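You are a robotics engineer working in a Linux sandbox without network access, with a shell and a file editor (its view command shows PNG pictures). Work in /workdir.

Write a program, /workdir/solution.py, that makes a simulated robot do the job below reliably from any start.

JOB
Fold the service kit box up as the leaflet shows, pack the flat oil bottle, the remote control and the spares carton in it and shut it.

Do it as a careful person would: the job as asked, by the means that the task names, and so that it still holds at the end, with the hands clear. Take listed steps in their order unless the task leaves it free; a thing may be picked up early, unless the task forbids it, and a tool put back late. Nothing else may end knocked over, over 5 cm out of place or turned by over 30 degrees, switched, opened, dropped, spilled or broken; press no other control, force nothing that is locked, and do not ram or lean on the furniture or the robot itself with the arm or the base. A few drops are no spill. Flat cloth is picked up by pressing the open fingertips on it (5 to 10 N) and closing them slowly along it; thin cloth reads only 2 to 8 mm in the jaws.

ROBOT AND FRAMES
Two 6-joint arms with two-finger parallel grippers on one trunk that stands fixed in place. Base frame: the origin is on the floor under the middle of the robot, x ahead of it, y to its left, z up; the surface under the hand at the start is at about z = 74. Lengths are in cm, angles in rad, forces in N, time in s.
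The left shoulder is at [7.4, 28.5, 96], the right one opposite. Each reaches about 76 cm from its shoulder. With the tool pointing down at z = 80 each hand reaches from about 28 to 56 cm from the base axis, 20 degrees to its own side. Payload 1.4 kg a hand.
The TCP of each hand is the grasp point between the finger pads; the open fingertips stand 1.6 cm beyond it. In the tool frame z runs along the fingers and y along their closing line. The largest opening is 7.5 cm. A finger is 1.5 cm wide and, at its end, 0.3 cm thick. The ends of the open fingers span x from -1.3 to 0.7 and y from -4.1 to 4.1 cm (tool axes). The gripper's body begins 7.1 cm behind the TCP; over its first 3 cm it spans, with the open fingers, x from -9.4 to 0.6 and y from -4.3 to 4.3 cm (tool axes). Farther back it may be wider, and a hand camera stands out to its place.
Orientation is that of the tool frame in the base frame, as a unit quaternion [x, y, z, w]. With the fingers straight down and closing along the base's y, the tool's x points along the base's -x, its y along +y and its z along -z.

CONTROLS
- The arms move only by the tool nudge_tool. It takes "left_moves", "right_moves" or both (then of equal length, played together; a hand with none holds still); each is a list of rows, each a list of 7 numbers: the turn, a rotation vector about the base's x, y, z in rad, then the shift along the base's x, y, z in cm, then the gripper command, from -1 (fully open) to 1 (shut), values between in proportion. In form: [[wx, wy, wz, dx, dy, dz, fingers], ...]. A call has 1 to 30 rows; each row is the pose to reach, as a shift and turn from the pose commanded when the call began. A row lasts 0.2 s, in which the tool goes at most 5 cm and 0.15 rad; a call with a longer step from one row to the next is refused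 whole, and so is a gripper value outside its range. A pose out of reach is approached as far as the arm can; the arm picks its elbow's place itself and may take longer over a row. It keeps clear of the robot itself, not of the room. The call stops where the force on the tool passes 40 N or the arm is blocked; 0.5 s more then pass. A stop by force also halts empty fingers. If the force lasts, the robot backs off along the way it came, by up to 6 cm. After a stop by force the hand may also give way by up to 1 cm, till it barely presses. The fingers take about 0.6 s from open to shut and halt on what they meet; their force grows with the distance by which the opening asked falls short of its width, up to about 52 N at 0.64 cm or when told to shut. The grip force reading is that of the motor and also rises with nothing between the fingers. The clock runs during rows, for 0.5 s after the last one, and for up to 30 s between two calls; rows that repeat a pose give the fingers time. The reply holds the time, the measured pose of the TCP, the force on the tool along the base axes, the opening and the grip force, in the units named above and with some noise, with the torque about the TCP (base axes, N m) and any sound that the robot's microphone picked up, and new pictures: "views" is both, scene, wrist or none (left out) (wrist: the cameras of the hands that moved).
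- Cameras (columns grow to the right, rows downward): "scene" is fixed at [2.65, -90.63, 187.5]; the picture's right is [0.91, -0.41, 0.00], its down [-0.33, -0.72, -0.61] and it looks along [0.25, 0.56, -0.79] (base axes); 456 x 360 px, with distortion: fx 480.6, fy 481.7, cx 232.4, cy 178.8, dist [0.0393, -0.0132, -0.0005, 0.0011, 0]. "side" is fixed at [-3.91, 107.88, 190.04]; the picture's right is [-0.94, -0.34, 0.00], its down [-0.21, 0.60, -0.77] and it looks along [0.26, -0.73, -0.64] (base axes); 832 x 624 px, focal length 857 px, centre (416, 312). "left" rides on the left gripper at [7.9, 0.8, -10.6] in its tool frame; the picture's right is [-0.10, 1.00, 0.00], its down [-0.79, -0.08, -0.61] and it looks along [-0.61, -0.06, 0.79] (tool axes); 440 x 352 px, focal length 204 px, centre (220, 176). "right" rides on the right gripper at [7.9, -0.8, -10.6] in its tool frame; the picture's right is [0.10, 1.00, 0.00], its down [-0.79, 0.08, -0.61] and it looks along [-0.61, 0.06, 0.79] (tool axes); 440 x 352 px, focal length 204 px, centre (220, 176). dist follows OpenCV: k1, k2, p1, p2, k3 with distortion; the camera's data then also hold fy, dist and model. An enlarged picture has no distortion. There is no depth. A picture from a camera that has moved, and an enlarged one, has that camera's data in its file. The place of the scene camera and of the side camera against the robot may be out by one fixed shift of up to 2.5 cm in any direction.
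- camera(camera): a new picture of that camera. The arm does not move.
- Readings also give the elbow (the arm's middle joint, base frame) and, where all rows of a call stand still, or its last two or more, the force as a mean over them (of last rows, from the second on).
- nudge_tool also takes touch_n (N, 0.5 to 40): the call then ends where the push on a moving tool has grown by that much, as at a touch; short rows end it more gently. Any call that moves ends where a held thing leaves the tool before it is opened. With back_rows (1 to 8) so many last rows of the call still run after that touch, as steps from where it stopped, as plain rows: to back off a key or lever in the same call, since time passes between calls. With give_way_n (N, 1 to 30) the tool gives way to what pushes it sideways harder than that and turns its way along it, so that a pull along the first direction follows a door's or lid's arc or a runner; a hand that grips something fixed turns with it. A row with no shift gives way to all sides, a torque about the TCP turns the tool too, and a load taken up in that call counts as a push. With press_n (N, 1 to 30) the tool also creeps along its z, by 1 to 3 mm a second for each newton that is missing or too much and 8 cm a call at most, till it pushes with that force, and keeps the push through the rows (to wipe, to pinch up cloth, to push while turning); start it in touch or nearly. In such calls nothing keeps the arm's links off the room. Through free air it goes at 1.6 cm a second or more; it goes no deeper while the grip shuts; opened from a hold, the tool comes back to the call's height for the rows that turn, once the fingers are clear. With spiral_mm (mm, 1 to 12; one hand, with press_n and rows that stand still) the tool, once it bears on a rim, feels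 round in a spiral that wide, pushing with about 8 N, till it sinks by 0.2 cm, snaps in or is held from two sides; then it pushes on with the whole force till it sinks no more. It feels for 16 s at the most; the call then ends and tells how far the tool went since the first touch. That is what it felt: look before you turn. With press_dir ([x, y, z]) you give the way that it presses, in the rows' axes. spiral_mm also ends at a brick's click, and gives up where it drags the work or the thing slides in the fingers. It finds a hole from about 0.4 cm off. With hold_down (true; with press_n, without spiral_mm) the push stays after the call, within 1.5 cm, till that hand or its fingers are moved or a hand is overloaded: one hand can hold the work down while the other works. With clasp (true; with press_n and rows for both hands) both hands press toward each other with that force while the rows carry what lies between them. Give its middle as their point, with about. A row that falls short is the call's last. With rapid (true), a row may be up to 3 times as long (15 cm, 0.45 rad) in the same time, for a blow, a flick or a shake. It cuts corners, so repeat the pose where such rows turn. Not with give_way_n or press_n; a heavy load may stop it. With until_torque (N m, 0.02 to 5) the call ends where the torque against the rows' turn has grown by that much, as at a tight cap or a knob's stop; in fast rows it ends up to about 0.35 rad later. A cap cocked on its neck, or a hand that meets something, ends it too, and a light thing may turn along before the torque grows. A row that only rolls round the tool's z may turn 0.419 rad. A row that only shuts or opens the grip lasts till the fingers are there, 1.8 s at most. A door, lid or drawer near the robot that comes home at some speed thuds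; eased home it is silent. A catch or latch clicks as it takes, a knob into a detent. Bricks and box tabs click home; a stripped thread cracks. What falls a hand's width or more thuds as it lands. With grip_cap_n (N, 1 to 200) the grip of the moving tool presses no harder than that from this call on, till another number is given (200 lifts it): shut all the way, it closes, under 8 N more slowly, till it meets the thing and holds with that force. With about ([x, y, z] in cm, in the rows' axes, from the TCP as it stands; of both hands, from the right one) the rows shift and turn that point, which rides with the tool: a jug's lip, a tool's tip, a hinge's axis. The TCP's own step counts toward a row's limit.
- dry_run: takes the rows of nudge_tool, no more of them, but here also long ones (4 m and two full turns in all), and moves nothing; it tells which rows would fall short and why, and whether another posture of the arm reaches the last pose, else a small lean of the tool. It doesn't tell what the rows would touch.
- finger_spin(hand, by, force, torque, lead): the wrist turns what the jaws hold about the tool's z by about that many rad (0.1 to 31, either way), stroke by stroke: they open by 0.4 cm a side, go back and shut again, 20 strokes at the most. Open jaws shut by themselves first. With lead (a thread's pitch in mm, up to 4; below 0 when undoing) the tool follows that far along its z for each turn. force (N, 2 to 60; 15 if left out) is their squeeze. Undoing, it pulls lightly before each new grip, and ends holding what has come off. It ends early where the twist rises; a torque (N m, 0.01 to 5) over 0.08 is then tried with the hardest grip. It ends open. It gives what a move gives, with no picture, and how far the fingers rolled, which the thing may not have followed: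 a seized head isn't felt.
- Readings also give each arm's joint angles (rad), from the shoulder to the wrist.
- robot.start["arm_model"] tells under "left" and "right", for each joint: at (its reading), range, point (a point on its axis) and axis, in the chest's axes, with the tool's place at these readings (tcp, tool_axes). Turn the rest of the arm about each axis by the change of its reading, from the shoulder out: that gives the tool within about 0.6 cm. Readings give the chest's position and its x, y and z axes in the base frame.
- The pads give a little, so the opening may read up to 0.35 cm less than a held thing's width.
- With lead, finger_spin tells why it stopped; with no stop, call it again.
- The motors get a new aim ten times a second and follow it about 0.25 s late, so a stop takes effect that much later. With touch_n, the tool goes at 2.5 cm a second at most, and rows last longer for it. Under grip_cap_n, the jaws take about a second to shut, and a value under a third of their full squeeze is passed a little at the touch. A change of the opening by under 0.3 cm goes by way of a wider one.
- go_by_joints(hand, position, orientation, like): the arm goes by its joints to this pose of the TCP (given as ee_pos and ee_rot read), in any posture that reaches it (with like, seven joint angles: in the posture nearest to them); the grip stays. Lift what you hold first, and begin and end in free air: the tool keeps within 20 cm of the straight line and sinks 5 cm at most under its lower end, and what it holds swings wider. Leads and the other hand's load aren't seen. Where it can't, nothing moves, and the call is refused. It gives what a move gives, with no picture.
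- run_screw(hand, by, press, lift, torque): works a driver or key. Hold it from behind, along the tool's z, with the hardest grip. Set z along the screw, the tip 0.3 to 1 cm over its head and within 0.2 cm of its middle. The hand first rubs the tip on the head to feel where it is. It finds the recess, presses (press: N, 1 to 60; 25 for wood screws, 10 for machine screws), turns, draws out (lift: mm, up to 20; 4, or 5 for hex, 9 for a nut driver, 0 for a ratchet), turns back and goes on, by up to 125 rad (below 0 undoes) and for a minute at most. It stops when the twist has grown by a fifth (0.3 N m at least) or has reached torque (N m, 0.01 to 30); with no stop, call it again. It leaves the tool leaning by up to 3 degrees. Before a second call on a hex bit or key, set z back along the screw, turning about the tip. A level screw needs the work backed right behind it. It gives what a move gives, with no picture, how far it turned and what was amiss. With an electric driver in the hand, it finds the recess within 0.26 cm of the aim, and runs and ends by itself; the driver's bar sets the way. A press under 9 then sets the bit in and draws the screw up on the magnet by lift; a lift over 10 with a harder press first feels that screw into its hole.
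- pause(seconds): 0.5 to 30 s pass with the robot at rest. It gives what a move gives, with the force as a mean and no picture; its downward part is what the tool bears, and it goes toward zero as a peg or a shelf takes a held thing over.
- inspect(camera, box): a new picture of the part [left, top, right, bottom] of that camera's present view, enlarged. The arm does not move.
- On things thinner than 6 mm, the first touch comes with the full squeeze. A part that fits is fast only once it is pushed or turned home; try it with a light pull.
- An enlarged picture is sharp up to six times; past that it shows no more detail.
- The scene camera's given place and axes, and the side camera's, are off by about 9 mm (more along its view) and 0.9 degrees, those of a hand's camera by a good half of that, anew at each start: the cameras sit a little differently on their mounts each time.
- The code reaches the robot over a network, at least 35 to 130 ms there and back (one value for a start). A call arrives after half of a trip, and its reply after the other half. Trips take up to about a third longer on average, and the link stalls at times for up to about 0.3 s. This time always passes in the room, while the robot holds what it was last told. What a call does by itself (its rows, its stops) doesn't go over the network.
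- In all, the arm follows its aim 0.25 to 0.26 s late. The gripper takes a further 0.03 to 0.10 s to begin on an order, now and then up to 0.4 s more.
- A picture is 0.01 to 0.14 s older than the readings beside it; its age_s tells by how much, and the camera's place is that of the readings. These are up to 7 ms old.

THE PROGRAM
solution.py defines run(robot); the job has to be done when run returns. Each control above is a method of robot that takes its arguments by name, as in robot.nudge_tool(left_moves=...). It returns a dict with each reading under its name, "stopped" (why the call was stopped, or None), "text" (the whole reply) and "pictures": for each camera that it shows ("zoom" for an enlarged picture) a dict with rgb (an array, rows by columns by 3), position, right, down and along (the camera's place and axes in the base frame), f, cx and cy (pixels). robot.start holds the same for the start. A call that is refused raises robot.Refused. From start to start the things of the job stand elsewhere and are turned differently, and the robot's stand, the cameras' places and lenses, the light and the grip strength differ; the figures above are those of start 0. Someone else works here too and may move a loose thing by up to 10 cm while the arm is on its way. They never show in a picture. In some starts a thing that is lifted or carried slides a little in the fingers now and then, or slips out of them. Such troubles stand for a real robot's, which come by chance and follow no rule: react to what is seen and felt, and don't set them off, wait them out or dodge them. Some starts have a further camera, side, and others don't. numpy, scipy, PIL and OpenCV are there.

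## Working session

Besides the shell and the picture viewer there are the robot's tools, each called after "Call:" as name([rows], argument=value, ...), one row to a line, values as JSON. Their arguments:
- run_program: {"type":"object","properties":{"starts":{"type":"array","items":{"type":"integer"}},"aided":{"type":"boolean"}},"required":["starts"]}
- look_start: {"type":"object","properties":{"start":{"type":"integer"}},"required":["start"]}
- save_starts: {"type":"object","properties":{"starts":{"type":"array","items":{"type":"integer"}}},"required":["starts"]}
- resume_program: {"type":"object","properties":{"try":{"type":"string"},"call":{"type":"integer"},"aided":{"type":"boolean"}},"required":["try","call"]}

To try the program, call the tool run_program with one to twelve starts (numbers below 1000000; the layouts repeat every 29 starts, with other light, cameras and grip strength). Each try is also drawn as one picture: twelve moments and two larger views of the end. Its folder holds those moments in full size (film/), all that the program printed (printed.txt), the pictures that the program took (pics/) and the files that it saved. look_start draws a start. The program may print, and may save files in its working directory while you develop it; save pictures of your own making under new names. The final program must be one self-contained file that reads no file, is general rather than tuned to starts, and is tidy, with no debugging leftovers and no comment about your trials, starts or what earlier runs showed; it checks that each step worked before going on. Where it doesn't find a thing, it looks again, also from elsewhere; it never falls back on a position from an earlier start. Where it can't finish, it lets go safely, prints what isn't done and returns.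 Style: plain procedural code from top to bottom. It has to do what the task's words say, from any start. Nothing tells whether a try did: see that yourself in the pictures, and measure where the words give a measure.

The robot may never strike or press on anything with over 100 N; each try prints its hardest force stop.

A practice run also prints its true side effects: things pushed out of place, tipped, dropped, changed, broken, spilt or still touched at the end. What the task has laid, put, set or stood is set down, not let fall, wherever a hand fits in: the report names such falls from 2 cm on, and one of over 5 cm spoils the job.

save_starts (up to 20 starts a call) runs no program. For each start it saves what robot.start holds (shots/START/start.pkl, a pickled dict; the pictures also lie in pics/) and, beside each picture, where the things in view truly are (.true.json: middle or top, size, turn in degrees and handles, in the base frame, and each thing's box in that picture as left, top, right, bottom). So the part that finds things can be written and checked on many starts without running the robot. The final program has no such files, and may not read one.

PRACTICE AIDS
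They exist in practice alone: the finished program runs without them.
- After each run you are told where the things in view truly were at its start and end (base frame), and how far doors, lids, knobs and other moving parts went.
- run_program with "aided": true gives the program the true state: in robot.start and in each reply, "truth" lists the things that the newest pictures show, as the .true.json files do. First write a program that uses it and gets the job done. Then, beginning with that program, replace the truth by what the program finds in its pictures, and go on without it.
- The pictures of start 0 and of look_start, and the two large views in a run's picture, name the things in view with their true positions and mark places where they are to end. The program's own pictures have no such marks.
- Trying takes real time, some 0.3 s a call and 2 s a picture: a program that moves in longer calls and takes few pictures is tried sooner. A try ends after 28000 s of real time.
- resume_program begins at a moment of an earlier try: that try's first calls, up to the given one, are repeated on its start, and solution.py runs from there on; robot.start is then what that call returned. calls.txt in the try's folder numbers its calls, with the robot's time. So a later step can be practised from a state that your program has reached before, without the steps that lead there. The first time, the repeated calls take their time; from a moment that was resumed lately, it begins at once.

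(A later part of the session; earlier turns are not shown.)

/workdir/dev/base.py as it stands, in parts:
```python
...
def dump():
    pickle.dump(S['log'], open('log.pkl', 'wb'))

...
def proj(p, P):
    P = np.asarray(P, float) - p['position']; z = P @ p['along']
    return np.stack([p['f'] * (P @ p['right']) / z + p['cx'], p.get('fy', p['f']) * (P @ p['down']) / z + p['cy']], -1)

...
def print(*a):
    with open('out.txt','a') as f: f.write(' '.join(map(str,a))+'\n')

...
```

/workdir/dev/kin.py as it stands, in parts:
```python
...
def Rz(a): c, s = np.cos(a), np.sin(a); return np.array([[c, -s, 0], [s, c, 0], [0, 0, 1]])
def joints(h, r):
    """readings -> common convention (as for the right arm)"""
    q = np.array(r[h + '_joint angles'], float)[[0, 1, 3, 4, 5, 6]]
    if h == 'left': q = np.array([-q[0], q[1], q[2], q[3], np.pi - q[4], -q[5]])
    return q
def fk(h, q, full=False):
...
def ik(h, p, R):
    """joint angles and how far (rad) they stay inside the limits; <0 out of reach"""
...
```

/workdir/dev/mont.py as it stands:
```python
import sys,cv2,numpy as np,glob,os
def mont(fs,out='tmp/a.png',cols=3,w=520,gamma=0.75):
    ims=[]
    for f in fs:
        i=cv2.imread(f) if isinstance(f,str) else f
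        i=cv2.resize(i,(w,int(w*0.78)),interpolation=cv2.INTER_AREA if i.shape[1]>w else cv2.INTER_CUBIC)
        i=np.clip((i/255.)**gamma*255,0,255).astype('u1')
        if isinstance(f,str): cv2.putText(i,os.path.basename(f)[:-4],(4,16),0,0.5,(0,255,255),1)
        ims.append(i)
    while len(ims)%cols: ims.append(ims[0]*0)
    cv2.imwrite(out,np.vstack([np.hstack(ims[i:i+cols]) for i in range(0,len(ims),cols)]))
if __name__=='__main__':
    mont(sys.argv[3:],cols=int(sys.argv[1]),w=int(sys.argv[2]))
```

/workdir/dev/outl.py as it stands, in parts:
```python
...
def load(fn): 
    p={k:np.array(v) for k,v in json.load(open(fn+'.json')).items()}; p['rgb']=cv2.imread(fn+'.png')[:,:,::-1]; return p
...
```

Call:
run_program(starts=[7,9,27], aided=true)

```text
start 7: the program ran to its end; ended at 158 s after 46 calls; force stops 0; side effects: none; picture: runs/006_start7/film.png
truly, at the start (base frame, cm): service kit box middle [41.3, -7.9, 74.1], turned -10.0 degrees; flat oil bottle middle [42.3, -39.9, 75.0], turned 101.0 degrees; service kit box inside top [41.3, -7.7, 74.3], turned -10.0 degrees; remote control middle [30.0, -34.9, 74.8], turned -107.0 degrees; spares carton middle [30.3, 27.5, 75.0], turned -177.0 degrees; service kit box left back ear middle [30.9, 4.7, 74.1], turned to 0.0 degrees (shut 90.0, open 0.0); service kit box inner wall middle [38.4, -23.6, 74.1], turned to -0.0 degrees (shut 90.0, open 0.0); service kit box wall top middle [38.9, -21.0, 74.1], turned to -0.0 degrees (shut 90.0, open 0.0); service kit box front wall middle [39.4, -18.3, 74.1], turned to -0.0 degrees (shut 90.0, open 0.0); service kit box left side middle [28.9, -5.6, 74.1], turned to 0.0 degrees (shut 90.0, open 0.0); service kit box left front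 ear middle [27.0, -16.2, 74.1], turned to -0.0 degrees (shut 90.0, open 0.0); service kit box left lid wing middle [33.7, 14.8, 74.1], turned to 0.0 degrees (shut 90.0, open 0.0); service kit box back wall middle [43.2, 2.5, 74.1], turned to -0.0 degrees (shut 90.0, open 0.0); service kit box right front ear middle [51.7, -20.7, 74.1], turned to -0.0 degrees (shut 90.0, open 0.0); service kit box lid middle [45.0, 12.4, 74.1], turned to 0.0 degrees (shut 90.0, open 0.0); service kit box right side middle [53.7, -10.1, 74.1], turned to 0.0 degrees (shut 90.0, open 0.0)
truly, at the end (base frame, cm): service kit box middle [41.3, -7.9, 74.1], turned -10.0 degrees; flat oil bottle middle [42.3, -39.9, 75.0], turned 101.0 degrees; service kit box inside top [41.3, -7.7, 74.3], turned -10.0 degrees; remote control middle [30.0, -34.9, 74.8], turned -107.0 degrees; spares carton middle [30.3, 27.5, 75.0], turned -177.0 degrees; service kit box left side middle [28.9, -5.6, 74.1], turned to 0.0 degrees (shut 90.0, open 0.0); service kit box left front ear middle [27.0, -16.2, 74.1], turned to -0.0 degrees (shut 90.0, open 0.0); service kit box left back ear middle [30.9, 4.7, 74.1], turned to 0.0 degrees (shut 90.0, open 0.0); service kit box front wall middle [39.4, -18.3, 74.1], turned to -0.0 degrees (shut 90.0, open 0.0); service kit box wall top middle [38.9, -21.0, 74.1], turned to -0.0 degrees (shut 90.0, open 0.0); service kit box back wall middle [43.2, 2.5, 74.1], turned to -0.0 degrees (shut 90.0, open 0.0); service kit box inner wall middle [38.4, -23.6, 74.1], turned to -0.0 degrees (shut 90.0, open 0.0); service kit box left lid wing middle [33.7, 14.8, 74.1], turned to 0.0 degrees (shut 90.0, open 0.0); service kit box right side middle [53.7, -10.1, 74.1],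 turned to 0.0 degrees (shut 90.0, open 0.0); red lead middle [31.0, 46.7, 74.3]; service kit box right front ear middle [51.7, -20.7, 74.1], turned to -0.0 degrees (shut 90.0, open 0.0)
truly, parts that move: service kit box left back ear turns from 90 (shut) to 0 (open) degrees: 0 at the start, 0 to 0 on the way, 0 at the end; service kit box inner wall turns from 90 (shut) to 0 (open) degrees: -0 at the start, -0 to -0 on the way, -0 at the end; service kit box wall top turns from 90 (shut) to 0 (open) degrees: -0 at the start, -0 to -0 on the way, -0 at the end; service kit box front wall turns from 90 (shut) to 0 (open) degrees: -0 at the start, -0 to -0 on the way, -0 at the end; service kit box left side turns from 90 (shut) to 0 (open) degrees: 0 at the start, 0 to 0 on the way, 0 at the end; service kit box left front ear turns from 90 (shut) to 0 (open) degrees: -0 at the start, -0 to -0 on the way, -0 at the end; service kit box left lid wing turns from 90 (shut) to 0 (open) degrees: 0 at the start, 0 to 0 on the way, 0 at the end; service kit box back wall turns from 90 (shut) to 0 (open) degrees: -0 at the start, -0 to -0 on the way, -0 at the end

start 9: the program ran to its end; ended at 155 s after 46 calls; force stops 0; side effects: none; picture: runs/006_start9/film.png
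truly, at the start (base frame, cm): service kit box middle [41.1, -7.5, 74.1], turned -7.0 degrees; flat oil bottle middle [39.0, -33.7, 75.0], turned -113.0 degrees; service kit box inside top [41.1, -7.4, 74.3], turned -7.0 degrees; remote control middle [55.6, -32.0, 74.8], turned 30.0 degrees; spares carton middle [44.3, 31.9, 75.0], turned 162.0 degrees; service kit box left back ear middle [29.8, 4.4, 74.1], turned to 0.0 degrees (shut 90.0, open 0.0); service kit box inner wall middle [39.2, -23.4, 74.1], turned to -0.0 degrees (shut 90.0, open 0.0); service kit box wall top middle [39.5, -20.7, 74.1], turned to -0.0 degrees (shut 90.0, open 0.0); service kit box left side middle [28.6, -6.1, 74.1], turned to 0.0 degrees (shut 90.0, open 0.0); service kit box front wall middle [39.8, -18.0, 74.1], turned to -0.0 degrees (shut 90.0, open 0.0); service kit box left lid wing middle [32.0, 14.6, 74.1], turned to 0.0 degrees (shut 90.0, open 0.0); service kit box left front ear middle [27.4, -16.8, 74.1], turned to -0.0 degrees (shut 90.0, open 0.0); service kit box back wall middle [42.3, 3.0, 74.1], turned to -0.0 degrees (shut 90.0, open 0.0); service kit box right front ear middle [52.3, -19.6, 74.1], turned to -0.0 degrees (shut 90.0, open 0.0); service kit box lid middle [43.4, 13.0, 74.1], turned to 0.0 degrees (shut 90.0, open 0.0); service kit box right side middle [53.5, -9.0, 74.1], turned to 0.0 degrees (shut 90.0, open 0.0)
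truly, at the end (base frame, cm): service kit box middle [41.1, -7.5, 74.1], turned -7.0 degrees; flat oil bottle middle [39.0, -33.7, 75.0], turned -113.0 degrees; service kit box inside top [41.1, -7.4, 74.3], turned -7.0 degrees; remote control middle [55.6, -32.0, 74.8], turned 30.0 degrees; spares carton middle [44.3, 31.9, 75.0], turned 162.0 degrees; service kit box back wall middle [42.3, 3.0, 74.1], turned to -0.0 degrees (shut 90.0, open 0.0); service kit box front wall middle [39.8, -18.0, 74.1], turned to -0.0 degrees (shut 90.0, open 0.0); service kit box left side middle [28.6, -6.1, 74.1], turned to 0.0 degrees (shut 90.0, open 0.0); service kit box right side middle [53.5, -9.0, 74.1], turned to 0.0 degrees (shut 90.0, open 0.0); service kit box wall top middle [39.5, -20.7, 74.1], turned to -0.0 degrees (shut 90.0, open 0.0); service kit box left back ear middle [29.8, 4.4, 74.1], turned to 0.0 degrees (shut 90.0, open 0.0); service kit box right back ear middle [54.7, 1.5, 74.1], turned to 0.0 degrees (shut 90.0, open 0.0); service kit box left front ear middle [27.4, -16.8, 74.1], turned to -0.0 degrees (shut 90.0, open 0.0); service kit box inner wall middle [39.2, -23.4, 74.1], turned to -0.0 degrees (shut 90.0, open 0.0); service kit box right front ear middle [52.3, -19.6, 74.1], turned to -0.0 degrees (shut 90.0, open 0.0); red lead middle [26.0, 46.7, 74.3]
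truly, parts that move: service kit box left back ear turns from 90 (shut) to 0 (open) degrees: 0 at the start, 0 to 0 on the way, 0 at the end; service kit box inner wall turns from 90 (shut) to 0 (open) degrees: -0 at the start, -0 to -0 on the way, -0 at the end; service kit box wall top turns from 90 (shut) to 0 (open) degrees: -0 at the start, -0 to -0 on the way, -0 at the end; service kit box left side turns from 90 (shut) to 0 (open) degrees: 0 at the start, 0 to 0 on the way, 0 at the end; service kit box front wall turns from 90 (shut) to 0 (open) degrees: -0 at the start, -0 to -0 on the way, -0 at the end; service kit box left lid wing turns from 90 (shut) to 0 (open) degrees: 0 at the start, 0 to 0 on the way, 0 at the end; service kit box left front ear turns from 90 (shut) to 0 (open) degrees: -0 at the start, -0 to -0 on the way, -0 at the end; service kit box back wall turns from 90 (shut) to 0 (open) degrees: -0 at the start, -0 to -0 on the way, -0 at the end

start 27: the program ran to its end; ended at 158 s after 46 calls; force stops 0; side effects: none; picture: runs/006_start27/film.png
truly, at the start (base frame, cm): service kit box middle [37.8, -1.9, 74.1], turned 20.0 degrees; flat oil bottle middle [40.1, -39.2, 75.0], turned -120.0 degrees; service kit box inside top [37.7, -1.8, 74.3], turned 20.0 degrees; remote control middle [61.6, -24.4, 74.8], turned 15.0 degrees; spares carton middle [56.7, 36.7, 75.0], turned -85.0 degrees; service kit box left front ear middle [29.7, -16.3, 74.1], turned to -0.0 degrees (shut 90.0, open 0.0); service kit box left back ear middle [22.4, 3.6, 74.1], turned to 0.0 degrees (shut 90.0, open 0.0); service kit box back wall middle [34.1, 8.0, 74.1], turned to -0.0 degrees (shut 90.0, open 0.0);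 service kit box left side middle [26.0, -6.3, 74.1], turned to 0.0 degrees (shut 90.0, open 0.0); service kit box left lid wing middle [19.7, 13.7, 74.1], turned to 0.0 degrees (shut 90.0, open 0.0); service kit box lid middle [30.7, 17.4, 74.1], turned to -0.0 degrees (shut 90.0, open 0.0); service kit box front wall middle [41.4, -11.9, 74.1], turned to -0.0 degrees (shut 90.0, open 0.0); service kit box wall top middle [42.4, -14.4, 74.1], turned to -0.0 degrees (shut 90.0, open 0.0); service kit box inner wall middle [43.3, -16.9, 74.1], turned to -0.0 degrees (shut 90.0, open 0.0); service kit box lid flap middle [27.3, 26.4, 74.1], turned to 0.0 degrees (shut 90.0, open 0.0); service kit box right back ear middle [45.9, 12.3, 74.1], turned to 0.0 degrees (shut 90.0, open 0.0)
truly, at the end (base frame, cm): service kit box middle [37.8, -1.9, 74.1], turned 20.0 degrees; flat oil bottle middle [40.1, -39.2, 75.0], turned -120.0 degrees; service kit box inside top [37.7, -1.8, 74.3], turned 20.0 degrees; remote control middle [61.6, -24.4, 74.8], turned 15.0 degrees; spares carton middle [56.7, 36.7, 75.0], turned -85.0 degrees; service kit box left side middle [26.0, -6.3, 74.1], turned to 0.0 degrees (shut 90.0, open 0.0); service kit box left front ear middle [29.7, -16.3, 74.1], turned to -0.0 degrees (shut 90.0, open 0.0); service kit box front wall middle [41.4, -11.9, 74.1], turned to -0.0 degrees (shut 90.0, open 0.0); service kit box left back ear middle [22.4, 3.6, 74.1], turned to 0.0 degrees (shut 90.0, open 0.0); service kit box wall top middle [42.4, -14.4, 74.1], turned to -0.0 degrees (shut 90.0, open 0.0); service kit box back wall middle [34.1, 8.0, 74.1], turned to -0.0 degrees (shut 90.0, open 0.0); service kit box inner wall middle [43.3, -16.9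, 74.1], turned to -0.0 degrees (shut 90.0, open 0.0); service kit box right side middle [49.6, 2.4, 74.1], turned to 0.0 degrees (shut 90.0, open 0.0); service kit box right front ear middle [53.3, -7.7, 74.1], turned to -0.0 degrees (shut 90.0, open 0.0); service kit box left lid wing middle [19.7, 13.7, 74.1], turned to 0.0 degrees (shut 90.0, open 0.0); service kit box lid flap middle [27.3, 26.4, 74.1], turned to 0.0 degrees (shut 90.0, open 0.0)
truly, parts that move: service kit box left front ear turns from 90 (shut) to 0 (open) degrees: -0 at the start, -0 to -0 on the way, -0 at the end; service kit box left back ear turns from 90 (shut) to 0 (open) degrees: 0 at the start, 0 to 0 on the way, 0 at the end; service kit box back wall turns from 90 (shut) to 0 (open) degrees: -0 at the start, -0 to -0 on the way, -0 at the end; service kit box left side turns from 90 (shut) to 0 (open) degrees: 0 at the start, 0 to 0 on the way, 0 at the end; service kit box left lid wing turns from 90 (shut) to 0 (open) degrees: 0 at the start, 0 to 0 on the way, 0 at the end; service kit box lid turns from 90 (shut) to 0 (open) degrees: -0 at the start, -0 to -0 on the way, -0 at the end; service kit box front wall turns from 90 (shut) to 0 (open) degrees: -0 at the start, -0 to -0 on the way, -0 at the end; service kit box wall top turns from 90 (shut) to 0 (open) degrees: -0 at the start, -0 to -0 on the way, -0 at the end
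```

```bash
cd /workdir; cat > dev/cal1.py <<'EOF'
import sys,pickle,cv2,numpy as np
sys.path.insert(0,'dev')
from kin import *
from mont import mont
from scipy.optimize import least_squares
from scipy.ndimage import map_coordinates
HALF=[(0,-18.3),(3.95,-18.3),(4.1,-18.6),(7.25,-18.6),(7.4,-18.3),(9.7,-18.3),(9.9,-13.2),(10.35,-13.0),(10.35,-8.15),(10.55,-8.15),(10.55,-13.8),(13.85,-13.8),(14.85,-12.1),(14.85,-7.9),(14.97,-7.9),(14.97,7.9),(14.85,7.9),(14.85,11.6),(13.85,13.35),(10.55,13.35),(10.55,8.15),(10.2,8.15),(10.2,12.95),(9.8,12.95),(9.8,13.5),(10.8,13.7),(12.0,14.8),(13.0,16.4),(13.75,18.0),(13.75,26.0),(9.8,27.6),(9.8,28.27),(9.2,28.27),(8.05,32.19),(0,32.19)]
poly=np.array(HALF+[(-x,y) for x,y in HALF[-2:0:-1]])
P=[];N=[]
for a,b in zip(poly,np.roll(poly,-1,0)):
    L=np.linalg.norm(b-a)
    if L<1.5 or (10.1<abs(a[0])<10.6 and abs(a[0]-b[0])<.1): continue
    for t in np.linspace(0.15,0.85,int(L*2)): P.append(a+t*(b-a)); N.append(np.array([b[1]-a[1],a[0]-b[0]])/L)
P=np.c_[P,np.zeros(len(P))+.15];N=np.c_[N,np.zeros(len(P))]
def truepose(T):
    pts=[];mod=[]
    M={'box':(0,0),'left side':(-12.56,0),'right side':(12.56,0),'lid':(0,20.61),'inner wall':(0,-16.01),'lid flap':(0,30.23),'front wall':(0,-10.58),'back wall':(0,10.55),'wall top':(0,-13.3),'left front ear':(-12.55,-10.75),'right front ear':(12.55,-10.75),'left back ear':(-12.55,10.52),'right back ear':(12.55,10.52)}
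    for t in T:
        n=t['name'].replace('service kit ','').replace('box ','')
        if n in M: pts.append(t['centre'][:2]); mod.append(M[n])
    pts=np.array(pts);mod=np.array(mod)
    A=(pts-pts.mean(0)).T@(mod-mod.mean(0)); a=np.arctan2(A[1,0]-A[0,1],A[0,0]+A[1,1])
    return np.r_[pts.mean(0)-Rz(a)[:2,:2]@mod.mean(0),74.15],a
def fit(im,p,c,a,x0=None):
    im=im.astype('f4'); C=cv2.GaussianBlur(np.log((im[...,2]+20)/(im[...,0]+20)),(0,0),0.6); D=cv2.GaussianBlur(im[...,2]-im[...,0],(0,0),.6); G=im.mean(2)
    dark=cv2.dilate(((G<.55*np.median(G[C>np.percentile(C,85)]))).astype('u1'),None); dark=cv2.dilate(cv2.erode(dark,None,iterations=4),None,iterations=6)
    W=P@Rz(a).T+c; Tn=np.cross([0,0,1],N)@Rz(a).T
    Rc=np.column_stack([p['right'],p['down'],p['along']])
    def pr(x,Q):
        V=(Q-p['position']-x[3:])@(Rot.from_rotvec(x[:3]).as_matrix()@Rc)
        return p['f']*V[:,:2]/np.maximum(V[:,2:],1)+[p['cx']-.5,p['cy']-.5]
    x=np.zeros(6) if x0 is None else x0
    for r in (28,22,16,12,8,5,3,3,2):
        uv=pr(x,W); d=pr(x,W+Tn*.1)-uv; n=np.c_[-d[:,1],d[:,0]]/np.linalg.norm(d,axis=1)[:,None]
        n*=np.sign(((pr(x,W+N@Rz(a).T*.1)-uv)*n).sum(1))[:,None]
        s=np.arange(-r-1,r+1.01,.25); Q=uv[:,None]+n[:,None]*s[None,:,None]
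        v=map_coordinates(D,[Q[...,1],Q[...,0]],order=1,mode='nearest'); dk=map_coordinates(dark,[Q[...,1],Q[...,0]],order=0,cval=1)
        g=(v[:,:-8]-v[:,8:])*(dk[:,4:-4]==0); k=g.argmax(1); gm=g.max(1); T=Q[np.arange(len(W)),k+4]
        ok=(gm>.35*np.percentile(gm,90))&(k>0)&(k<g.shape[1]-1)
        o=least_squares(lambda x:np.r_[((pr(x,W[ok])-T[ok])*n[ok]).sum(1),x[:3]*10,x[3:]*(.3 if r<10 else 3)],x,loss='cauchy',f_scale=max(.4,r/5)); x=o.x
    e=o.fun[:-6]
    return x,ok.sum(),np.median(abs(e)),pr(x,W),ok,(W[ok],T[ok],n[ok])
if __name__=='__main__':
  for run in sys.argv[1:]:
    L=pickle.load(open(run+'/log.pkl','rb')); st=pickle.load(open(run+'/start.pkl','rb'))
    c,a=truepose(st['truth']); out=[];ims=[]
    for n,name,kw,r,cmd in L:
        for h,p in r['pics'].items():
            im=cv2.imread(f'{run}/c{n:03d}_{h}.png')
            x,k,e,uv,ok,m=fit(im,p,c,a)
            Rm=Rot.from_quat(r[h+'_ee_rot']).as_matrix(); pm=np.array(r[h+'_ee_pos']); dR=Rot.from_rotvec(x[:3]).as_matrix()
            dt=p['position']+x[3:]+dR@(pm-p['position'])-pm
            if run==sys.argv[1] and n%2: print(n,h,k,round(e,2),'rot(tool)',np.round(np.degrees(Rm.T@x[:3]),1),'tcp',np.round(dt,2),'tcp(tool)',np.round(Rm.T@dt,2),'q',np.round(joints(h,r),1))
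            out.append(dict(n=n,h=h,x=x,k=k,e=e,p=p,r=r,m=m,cmd=cmd[h]))
            for u,o in zip(uv,ok):
                if abs(u).max()<999: cv2.circle(im,(int(u[0]+.5),int(u[1]+.5)),1,(0,255,0) if o else (0,0,255),-1)
            ims.append(im)
    pickle.dump(out,open(run+'/fit.pkl','wb')); print(run,np.round([o['e'] for o in out],2))
    if run==sys.argv[1]: mont(ims[::4][:9],w=400)
EOF
time python3 dev/cal1.py runs/006_start7 runs/006_start9 runs/006_start27
```

```text
3 left 205 0.24 rot(tool) [-1.6  1.2 -2.1] tcp [ 0.65  0.79 -1.17] tcp(tool) [-0.76  0.82  1.07] q [-1.   0.5  1.7  0.6  1.5 -1.3]
5 left 128 0.2 rot(tool) [ 1.3  0.5 -2.6] tcp [-0.42  0.8  -1.09] tcp(tool) [ 0.33 -0.47  1.29] q [-0.9  0.9  1.1  1.4  1.4  0.9]
7 left 184 0.24 rot(tool) [-0.2  2.  -2.4] tcp [ 0.33  0.61 -0.8 ] tcp(tool) [-0.12  0.68  0.79] q [-0.7  0.5  1.8  0.7  1.5 -0.6]
9 left 128 0.23 rot(tool) [ 2.2  0.9 -1.4] tcp [ 0.32  0.88 -1.41] tcp(tool) [ 0.69 -0.91  1.25] q [-1.   0.4  2.1  0.1  1.2  1.2]
11 left 177 0.23 rot(tool) [-1.1  1.2 -2.2] tcp [ 0.24  0.65 -1.  ] tcp(tool) [-0.37  0.53  1.03] q [-0.8  0.6  1.5  1.   1.5 -1.2]
13 left 139 0.21 rot(tool) [-1.8  0.6 -2.4] tcp [ 0.49  1.09 -1.05] tcp(tool) [-0.9   0.31  1.27] q [-0.9  0.6  1.5  1.1  1.4 -1.8]
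15 left 159 0.2 rot(tool) [ 0.7  0.8 -2.9] tcp [-0.05 -0.12 -0.39] tcp(tool) [-0.03  0.06  0.4 ] q [-0.4  0.8  1.5  1.   2.   0.1]
17 left 189 0.23 rot(tool) [-0.1  1.2 -3.1] tcp [ 0.35  0.53 -0.82] tcp(tool) [-0.64  0.57  0.58] q [-0.7  0.9  0.9  1.4  1.9 -0.9]
19 left 89 0.23 rot(tool) [ 0.8  0.8 -2.2] tcp [-0.13  0.34 -0.48] tcp(tool) [-0.52  0.1   0.28] q [-0.4  1.1  0.9  1.4  2.2 -1.6]
21 left 210 0.22 rot(tool) [ 1.7 -0.7 -2.5] tcp [-0.33  0.55 -0.91] tcp(tool) [ 0.1  -0.55  0.96] q [-0.7  0.7  1.1  1.4  1.5  1.6]
23 left 115 0.12 rot(tool) [-0.8  0.8 -2.9] tcp [ 0.51  0.86 -1.02] tcp(tool) [-1.    0.22  1.  ] q [-0.8  0.7  1.4  1.2  1.6 -1.5]
25 right 241 0.23 rot(tool) [-3.4 -1.1 -2.7] tcp [-0.4   0.23  0.13] tcp(tool) [ 0.39 -0.24  0.14] q [0.3 0.6 1.7 1.1 1.  1.3]
27 right 177 0.24 rot(tool) [ 0.6 -2.4  0.7] tcp [-0.82  0.67 -0.26] tcp(tool) [-0.33  1.02 -0.14] q [ 1.   0.4  1.9  1.   1.9 -0.2]
29 right 241 0.23 rot(tool) [-3.2 -0.1 -0.5] tcp [-0.52  0.81 -0.16] tcp(tool) [0.96 0.13 0.11] q [0.8 0.8 1.2 1.2 1.6 1.7]
31 right 175 0.23 rot(tool) [-0.2 -2.6 -2.3] tcp [-0.38 -0.25  0.32] tcp(tool) [ 0.41  0.1  -0.36] q [ 0.3  0.4  1.9  0.8  1.  -0. ]
33 right 205 0.23 rot(tool) [-3.  -0.  -0.3] tcp [-0.64  0.76  0.32] tcp(tool) [ 0.94  0.08 -0.45] q [0.9 0.3 1.9 0.6 1.8 1.7]
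35 right 87 0.22 rot(tool) [-4.5  0.2 -1.7] tcp [-0.39  0.63 -0.21] tcp(tool) [0.68 0.04 0.36] q [0.7 0.8 1.4 1.2 1.3 1.7]
37 right 178 0.24 rot(tool) [-0.2 -2.9 -2.2] tcp [-0.58  0.47  0.14] tcp(tool) [0.34 0.66 0.14] q [0.5 0.3 1.9 0.9 1.2 0.1]
39 right 177 0.24 rot(tool) [ 0.1 -3.4 -1. ] tcp [-0.37  0.43  0.02] tcp(tool) [0.1  0.56 0.02] q [ 0.4  0.8  1.3  1.1  1.5 -0.1]
41 right 150 0.23 rot(tool) [-2.1 -1.6 -2.6] tcp [-0.69  0.28  0.36] tcp(tool) [ 0.82 -0.03 -0.03] q [0.5 0.9 1.  1.1 1.  1. ]
43 right 146 0.21 rot(tool) [ 3.2 -1.1 -1.2] tcp [-0.41  0.31  0.27] tcp(tool) [-0.36  0.41 -0.2 ] q [ 0.5  0.6  1.5  1.   1.4 -1.2]
45 right 140 0.2 rot(tool) [-3.7 -0.  -1.8] tcp [-0.04  0.43  0.04] tcp(tool) [0.41 0.11 0.09] q [0.3 0.9 1.2 1.4 1.2 1.5]
runs/006_start7 [0.22 0.24 0.25 0.2  0.24 0.24 0.2  0.23 0.25 0.23 0.25 0.21 0.23 0.2
 0.24 0.23 0.23 0.23 0.24 0.22 0.22 0.12 0.23 0.25 0.24 0.25 0.23 0.24
 0.23 0.21 0.23 0.05 0.22 0.22 0.24 0.24 0.24 0.25 0.23 0.25 0.21 0.23
 0.2  0.22]
runs/006_start9 [0.24 0.21 0.24 0.24 0.26 0.24 0.24 0.23 0.24 0.24 0.21 0.24 0.23 0.22
 0.22 0.24 0.25 0.25 0.08 0.24 0.22 0.22 0.24 0.2  0.19 0.24 0.23 0.22
 0.21 0.23 0.24 0.15 0.21 0.26 0.23 0.24 0.22 0.24 0.24 0.21 0.24 0.24
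 0.22 0.22]
runs/006_start27 [0.24 0.23 0.23 0.23 0.26 0.23 0.24 0.04 0.25 0.24 0.24 0.23 0.22 0.21
 0.23 0.22 0.23 0.22 0.24 0.22 0.23 0.22 0.23 0.25 0.26 0.23 0.19 0.22
 0.25 0.25 0.19 0.24 0.22 0.21 0.22 0.21 0.23 0.25 0.23 0.24 0.24 0.22
 0.23 0.28]
real	0m9.695s
user	0m9.427s
sys	0m0.315s
```

View /workdir/tmp/a.png

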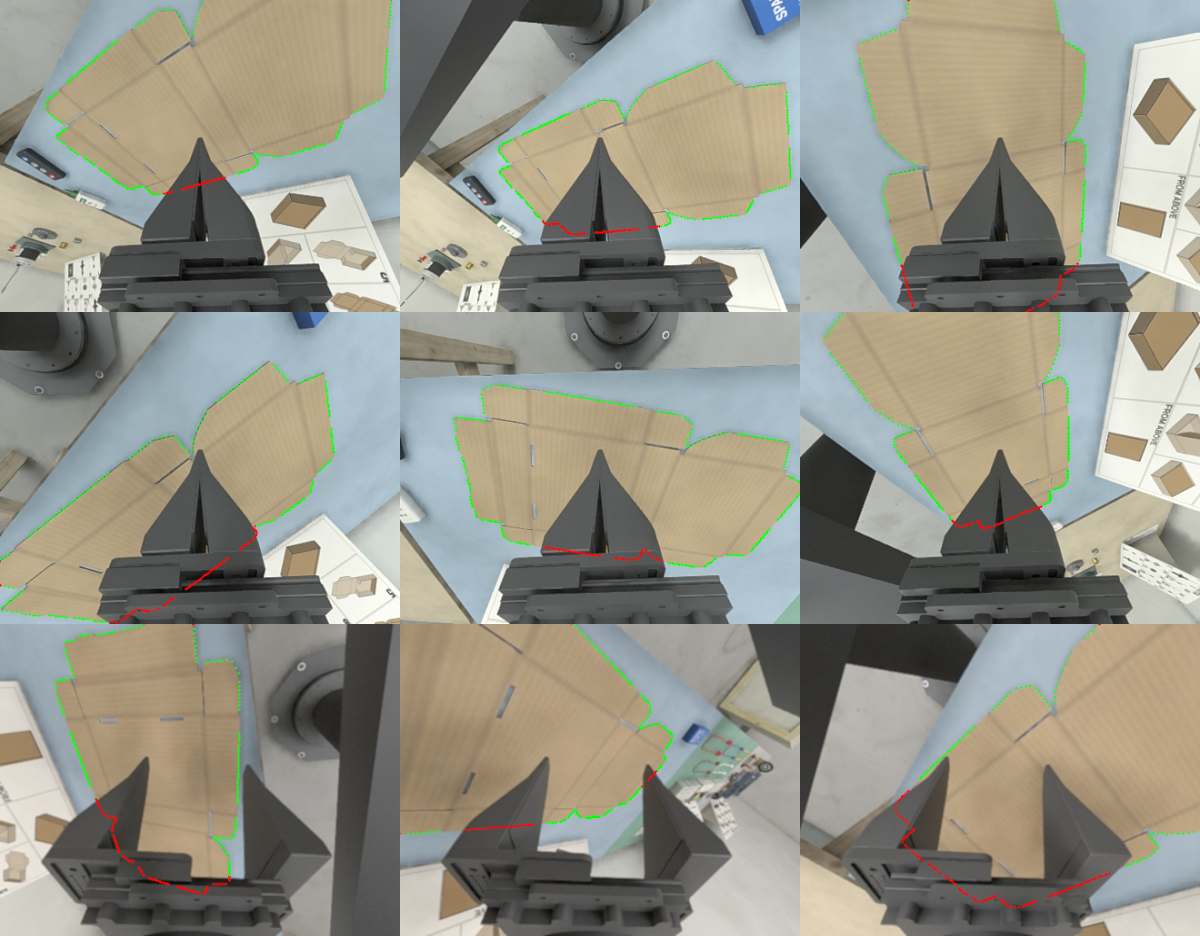

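```bash
cd /workdir; cat > dev/cal2.py <<'EOF'
import sys,pickle,cv2,numpy as np
sys.path.insert(0,'dev')
from kin import *
from scipy.optimize import least_squares
np.set_printoptions(linewidth=200,suppress=True)
def grav(h,q):
    p,R,O,A=fk(h,q,True)
    ms=[(1,(O[1]+O[2])/2,1.47),(2,(O[2]+O[3])/2,0.98),(3,(O[3]+O[4])/2,.47),(4,O[4],.4),(5,O[4]+R@[0,0,6.5],.7)]
    return np.array([sum(m*9.81*np.cross((c-O[j])/100,[0,0,-1])@A[j] for k,c,m in ms if k>=j) for j in range(6)])
def feats(o,kinds):
    q=o['q']; F=[]
    for j in range(6):
        e=np.eye(6)[j]
        if 'o' in kinds: F.append(e)
    for j in range(6):
        if 'g' in kinds: F.append(np.eye(6)[j]*(q[j]-[0,.7,1.5,1,1.57,0][j]))
    for j in range(1,5):
        if 'f' in kinds: F.append(np.eye(6)[j]*o['g'][j]*.1)
    for j in range(6):
        if 'b' in kinds: F.append(np.eye(6)[j]*np.tanh(o['dq'][j]/.003)*.3)
    for j in range(3,5):
        if 's' in kinds: F.append(np.eye(6)[j]*np.tanh(o['g'][j]/.05)*.3)
    return np.array(F).T
for run in sys.argv[1:]:
  O=pickle.load(open(run+'/fit.pkl','rb'))
  for h in ('left','right'):
    D=[o for o in O if o['h']==h and o['e']>.17 and o['k']>100]
    for o in D:
        r=o['r'];p=o['p']; Rm=Rot.from_quat(r[h+'_ee_rot']).as_matrix(); pm=np.array(r[h+'_ee_pos'])
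        o['q']=ik(h,pm,Rm)[0]; o['g']=grav(h,o['q']); o['dq']=ik(h,*o['cmd'])[0]-o['q']
        Rc=np.column_stack([p['right'],p['down'],p['along']])
        o['mount']=(Rm.T@(p['position']-pm),Rm.T@Rc); o['true']=(p['position']+o['x'][3:],Rot.from_rotvec(o['x'][:3]).as_matrix()@Rc)
    if run==sys.argv[1]: print(np.round(np.mean([o['mount'][0] for o in D],0),3),np.round(np.mean([o['mount'][1] for o in D],0),4))
    for kinds in ['o','ob','of','og','ofb','ofbs','ogfbs']:
        Fs=[feats(o,kinds) for o in D]; n=Fs[0].shape[1]
        def res(x):
            out=[]
            for o,F in zip(D,Fs):
                p,R=fk(h,o['q']+F@x[9:]); p=p+x[6:9]; c=p+R@(o['mount'][0]+x[:3]); Rc=R@Rot.from_rotvec(x[3:6]).as_matrix()@o['mount'][1]
                tip=o['mount'][1].T@-o['mount'][0]
                out.append(np.r_[c+Rc@tip-o['true'][0]-o['true'][1]@tip,Rot.from_matrix(Rc@o['true'][1].T).as_rotvec()*15])
            return np.array(out)
        s=least_squares(lambda x:np.r_[res(x).ravel(),x[:3]*.1,x[3:6]*5,x[6:9]*.3,x[9:]*.5],np.zeros(9+n),loss='soft_l1',f_scale=.1); e=res(s.x)
        print(run[-2:],h,len(D),kinds,'pos',np.round(np.sqrt((e[:,:3]**2).mean(0)),2),'deg',np.round(np.degrees(np.sqrt((e[:,3:]**2).mean(0))/15),2))
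        if kinds=='ofbs': print('   mount',np.round(s.x[:3],2),np.round(np.degrees(s.x[3:6]),1),'base',np.round(s.x[6:9],2),'o',np.round(np.degrees(s.x[9:15]),1),'f deg/Nm',np.round(np.degrees(s.x[15:19])*.1,2),'b',np.round(np.degrees(s.x[19:25])*.3,2),'s',np.round(np.degrees(s.x[25:])*.3,2))
EOF
time python3 dev/cal2.py runs/006_start7 runs/006_start9 runs/006_start27
```

```text
[  7.864   0.753 -10.597] [[-0.0973 -0.7868 -0.6095]
 [ 0.9953 -0.0766 -0.06  ]
 [ 0.0006 -0.6125  0.7905]]
t7 left 20 o pos [0.13 0.11 0.14] deg [0.26 0.28 0.24]
t7 left 20 ob pos [0.1  0.07 0.13] deg [0.27 0.3  0.22]
t7 left 20 of pos [0.13 0.11 0.14] deg [0.24 0.28 0.24]
t7 left 20 og pos [0.13 0.09 0.14] deg [0.26 0.28 0.23]
t7 left 20 ofb pos [0.1  0.08 0.12] deg [0.23 0.29 0.23]
t7 left 20 ofbs pos [0.09 0.08 0.12] deg [0.24 0.29 0.23]
   mount [-0.31 -0.09  0.64] [ 0.   0.2 -0.1] base [ 0.17  0.21 -0.18] o [ 0.7 -0.8  0.7  1.2  0.8 -1.7] f deg/Nm [ 0.11 -0.13  0.02  0.05] b [-0.21 -0.16 -0.05 -0.09 -0.03 -0.1 ] s [ 0.17 -0.1 ]
t7 left 20 ogfbs pos [0.09 0.06 0.12] deg [0.28 0.27 0.22]
[  7.933  -0.785 -10.643] [[ 0.0975 -0.7872 -0.609 ]
 [ 0.9952  0.0776  0.0591]
 [ 0.0008 -0.6119  0.791 ]]
t7 right 20 o pos [0.13 0.16 0.19] deg [0.26 0.33 0.27]
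t7 right 20 ob pos [0.1  0.13 0.17] deg [0.24 0.21 0.24]
t7 right 20 of pos [0.11 0.16 0.17] deg [0.27 0.27 0.26]
t7 right 20 og pos [0.12 0.14 0.18] deg [0.3  0.29 0.27]
t7 right 20 ofb pos [0.1  0.13 0.16] deg [0.25 0.21 0.23]
t7 right 20 ofbs pos [0.1  0.12 0.16] deg [0.25 0.21 0.22]
   mount [ 0.21  0.13 -0.26] [-0.3 -0.1 -0. ] base [-1.26 -0.04  0.1 ] o [-0.1 -0.3 -0.7 -3.5  0.2 -0.8] f deg/Nm [0.01 0.31 0.68 0.16] b [-0.16 -0.16 -0.05 -0.2  -0.04 -0.08] s [-0.17 -0.08]
t7 right 20 ogfbs pos [0.1  0.12 0.16] deg [0.25 0.21 0.23]
t9 left 21 o pos [0.1  0.11 0.11] deg [0.24 0.21 0.23]
t9 left 21 ob pos [0.1  0.11 0.1 ] deg [0.23 0.22 0.17]
t9 left 21 of pos [0.1  0.11 0.11] deg [0.23 0.2  0.23]
t9 left 21 og pos [0.1  0.09 0.11] deg [0.23 0.2  0.2 ]
t9 left 21 ofb pos [0.09 0.11 0.09] deg [0.22 0.22 0.17]
t9 left 21 ofbs pos [0.09 0.11 0.08] deg [0.23 0.22 0.17]
   mount [ 0.67 -0.16 -0.68] [0.1 0.5 0. ] base [-0.41 -0.38 -0.08] o [-0.6 -1.5  1.4 -1.6 -2.2  1.8] f deg/Nm [ 0.09 -0.07 -0.17 -0.18] b [-0.11 -0.15 -0.04 -0.04 -0.03 -0.1 ] s [ 0.17 -0.07]
t9 left 21 ogfbs pos [0.11 0.08 0.07] deg [0.24 0.21 0.14]
t9 right 20 o pos [0.11 0.11 0.11] deg [0.25 0.36 0.27]
t9 right 20 ob pos [0.09 0.08 0.1 ] deg [0.2  0.3  0.13]
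t9 right 20 of pos [0.08 0.1  0.1 ] deg [0.24 0.33 0.26]
t9 right 20 og pos [0.11 0.09 0.11] deg [0.22 0.33 0.26]
t9 right 20 ofb pos [0.08 0.07 0.09] deg [0.21 0.3  0.13]
t9 right 20 ofbs pos [0.08 0.07 0.09] deg [0.2  0.31 0.13]
   mount [ 0.64  0.04 -0.58] [ 0.3 -0.3 -0. ] base [0.01 0.36 0.09] o [ 0.1 -0.3 -0.3 -0.8  1.6 -1. ] f deg/Nm [0.   0.25 0.55 0.37] b [-0.15 -0.11 -0.21 -0.27 -0.15 -0.13] s [-0.12 -0.04]
t9 right 20 ogfbs pos [0.08 0.07 0.09] deg [0.18 0.3  0.14]
27 left 12 o pos [0.14 0.16 0.09] deg [0.41 0.34 0.43]
27 left 12 ob pos [0.13 0.16 0.1 ] deg [0.44 0.31 0.37]
27 left 12 of pos [0.1  0.16 0.09] deg [0.37 0.34 0.43]
27 left 12 og pos [0.12 0.12 0.08] deg [0.37 0.35 0.45]
27 left 12 ofb pos [0.09 0.16 0.09] deg [0.39 0.33 0.38]
27 left 12 ofbs pos [0.09 0.16 0.09] deg [0.4  0.33 0.38]
   mount [-0.25 -0.06  0.07] [-0.2 -0.5  0. ] base [-0.37 -0.84  0.01] o [-0.4 -0.4 -0.4 -0.  -4.   2.4] f deg/Nm [0.06 0.02 0.32 0.4 ] b [-0.04 -0.11 -0.13 -0.04  0.11 -0.17] s [ 0.15 -0.09]
27 left 12 ogfbs pos [0.1  0.09 0.06] deg [0.41 0.37 0.39]
27 right 19 o pos [0.14 0.14 0.24] deg [0.43 0.35 0.42]
27 right 19 ob pos [0.14 0.14 0.2 ] deg [0.32 0.31 0.27]
27 right 19 of pos [0.12 0.12 0.22] deg [0.37 0.36 0.41]
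27 right 19 og pos [0.13 0.11 0.22] deg [0.33 0.31 0.35]
27 right 19 ofb pos [0.12 0.11 0.15] deg [0.32 0.38 0.26]
27 right 19 ofbs pos [0.11 0.11 0.16] deg [0.32 0.39 0.26]
   mount [-0.06  0.41 -0.48] [ 0.3 -0.1 -0.1] base [ 0.14 -0.12  0.04] o [-0.6 -0.  -2.   0.5 -0.4 -1.9] f deg/Nm [0.08 0.39 0.27 0.15] b [-0.17 -0.25 -0.03 -0.   -0.13 -0.33] s [ 0.09 -0.14]
27 right 19 ogfbs pos [0.14 0.09 0.13] deg [0.33 0.35 0.25]
real	0m30.985s
user	0m31.125s
sys	0m0.036s
```

```bash
cd /workdir; cat > dev/fr1.py <<'EOF'
import sys,pickle,cv2,numpy as np
sys.path.insert(0,'dev')
from kin import *
np.set_printoptions(linewidth=200,suppress=True)
exec(open('dev/cal2.py').read().split('def feats')[0].split('suppress=True)')[1])
for run in sys.argv[1:]:
  L=pickle.load(open(run+'/log.pkl','rb'))
  for h in('left','right'):
    prev=None;D=[]
    for n,name,kw,r,cmd in L:
        qc=ik(h,*cmd[h])[0]; q=joints(h,r); q2=ik(h,np.array(r[h+'_ee_pos']),Rot.from_quat(r[h+'_ee_rot']).as_matrix())[0]
        if prev is not None and h in r['pics']: D.append((qc-prev,qc-q,grav(h,q),q2-q,len(kw[h+'_moves'])))
        prev=qc
    mv=np.array([d[0] for d in D]);e=np.array([d[1] for d in D]);g=np.array([d[2] for d in D])
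    print(run[-2:],h,'ik-read',np.round(np.mean([d[3] for d in D],0),4))
    for j in range(6):
        k=abs(mv[:,j])>.08
        A=np.c_[np.sign(mv[k,j]),np.ones(k.sum()),g[k,j]-g[k,j].mean(),np.sign(mv[k,j])*(abs(g[k,j])-abs(g[k,j]).mean())]
        c=np.linalg.lstsq(A,e[k,j],rcond=1e-4)[0]; print('  j',j+1,np.round(c*1000,1),'res',round(1000*np.std(A@c-e[k,j]),1),'g',np.round([g[:,j].min(),g[:,j].max()],1))
EOF
python3 dev/fr1.py runs/006_start7 runs/006_start9
python3 - <<'EOF'
import cv2,numpy as np
ims=[]
for s in (7,9,27):
  for f in ('c003_left','c025_right'):
    i=cv2.imread(f'/workdir/runs/006_start{s}/{f}.png')[135:200,140:300]; ims.append(cv2.resize(i,None,fx=4,fy=4,interpolation=cv2.INTER_CUBIC))
cv2.imwrite('/workdir/tmp/a.png',np.vstack([np.hstack(ims[i:i+2]) for i in (0,2,4)]))
EOF
```

```text
t7 left ik-read [ 0.      0.0014 -0.0016  0.0007  0.0001  0.0004]
  j 1 [3.7 0.4 0.  0. ] res 2.0 g [0. 0.]
  j 2 [14.8 -1.8 -0.6  1.1] res 3.0 g [ 7.8 12.4]
  j 3 [10.1  0.4  1.7  1. ] res 5.1 g [4.3 5.5]
  j 4 [ 8.1 -1.7 -1.2  2. ] res 3.6 g [-0.4  0.8]
  j 5 [  7.2   1.2 -16.5   5.2] res 1.5 g [-0.3  0.2]
  j 6 [ 8.7 -0.5 -0.   0. ] res 2.4 g [-0.  0.]
t7 right ik-read [-0.0007  0.0009 -0.0007  0.     -0.0003  0.0001]
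  j 1 [ 5.3 -0.7  0.   0. ] res 2.3 g [0. 0.]
  j 2 [12.1 -1.8  0.7  1.6] res 2.9 g [ 4.9 12. ]
  j 3 [10.  -2.5  1.2 -2.9] res 5.0 g [3.  5.2]
  j 4 [ 5.7  1.3 -5.1  5. ] res 2.9 g [-0.4  0.9]
  j 5 [ 7.7 -0.1 -6.   3.9] res 2.2 g [-0.3  0.3]
  j 6 [ 4.8  1.5 -0.  -0. ] res 2.5 g [-0.  0.]
t9 left ik-read [-0.0001  0.0012 -0.0019  0.0007 -0.0003 -0.0001]
  j 1 [3.8 0.8 0.  0. ] res 1.9 g [0. 0.]
  j 2 [15.6 -1.5 -0.6  1.4] res 2.6 g [ 7.7 12.8]
  j 3 [10.5 -3.6  0.7  4. ] res 4.5 g [4.2 5.5]
  j 4 [ 5.7  0.2 -7.5 -7.1] res 3.8 g [-0.4  0.8]
  j 5 [  5.5   1.4 -22.4 -17.8] res 2.5 g [-0.3  0.2]
  j 6 [ 7.5 -0.1  0.  -0. ] res 2.8 g [-0.  0.]
t9 right ik-read [-0.0001  0.0009 -0.0013  0.0007 -0.0001 -0.0003]
  j 1 [ 3.7 -0.4  0.   0. ] res 2.7 g [0. 0.]
  j 2 [ 6.9  7.   2.5 -2.5] res 4.1 g [ 7.1 11.9]
  j 3 [  7.   -2.8 -12.8   5.5] res 5.8 g [4.1 5.2]
  j 4 [  3.2   1.  -14.1 -26.5] res 4.1 g [-0.4  0.4]
  j 5 [  5.7  -1.8 -20.1  -6.3] res 1.9 g [-0.3  0.3]
  j 6 [ 5.2 -0.8  0.   0. ] res 4.1 g [-0.  0.]
```

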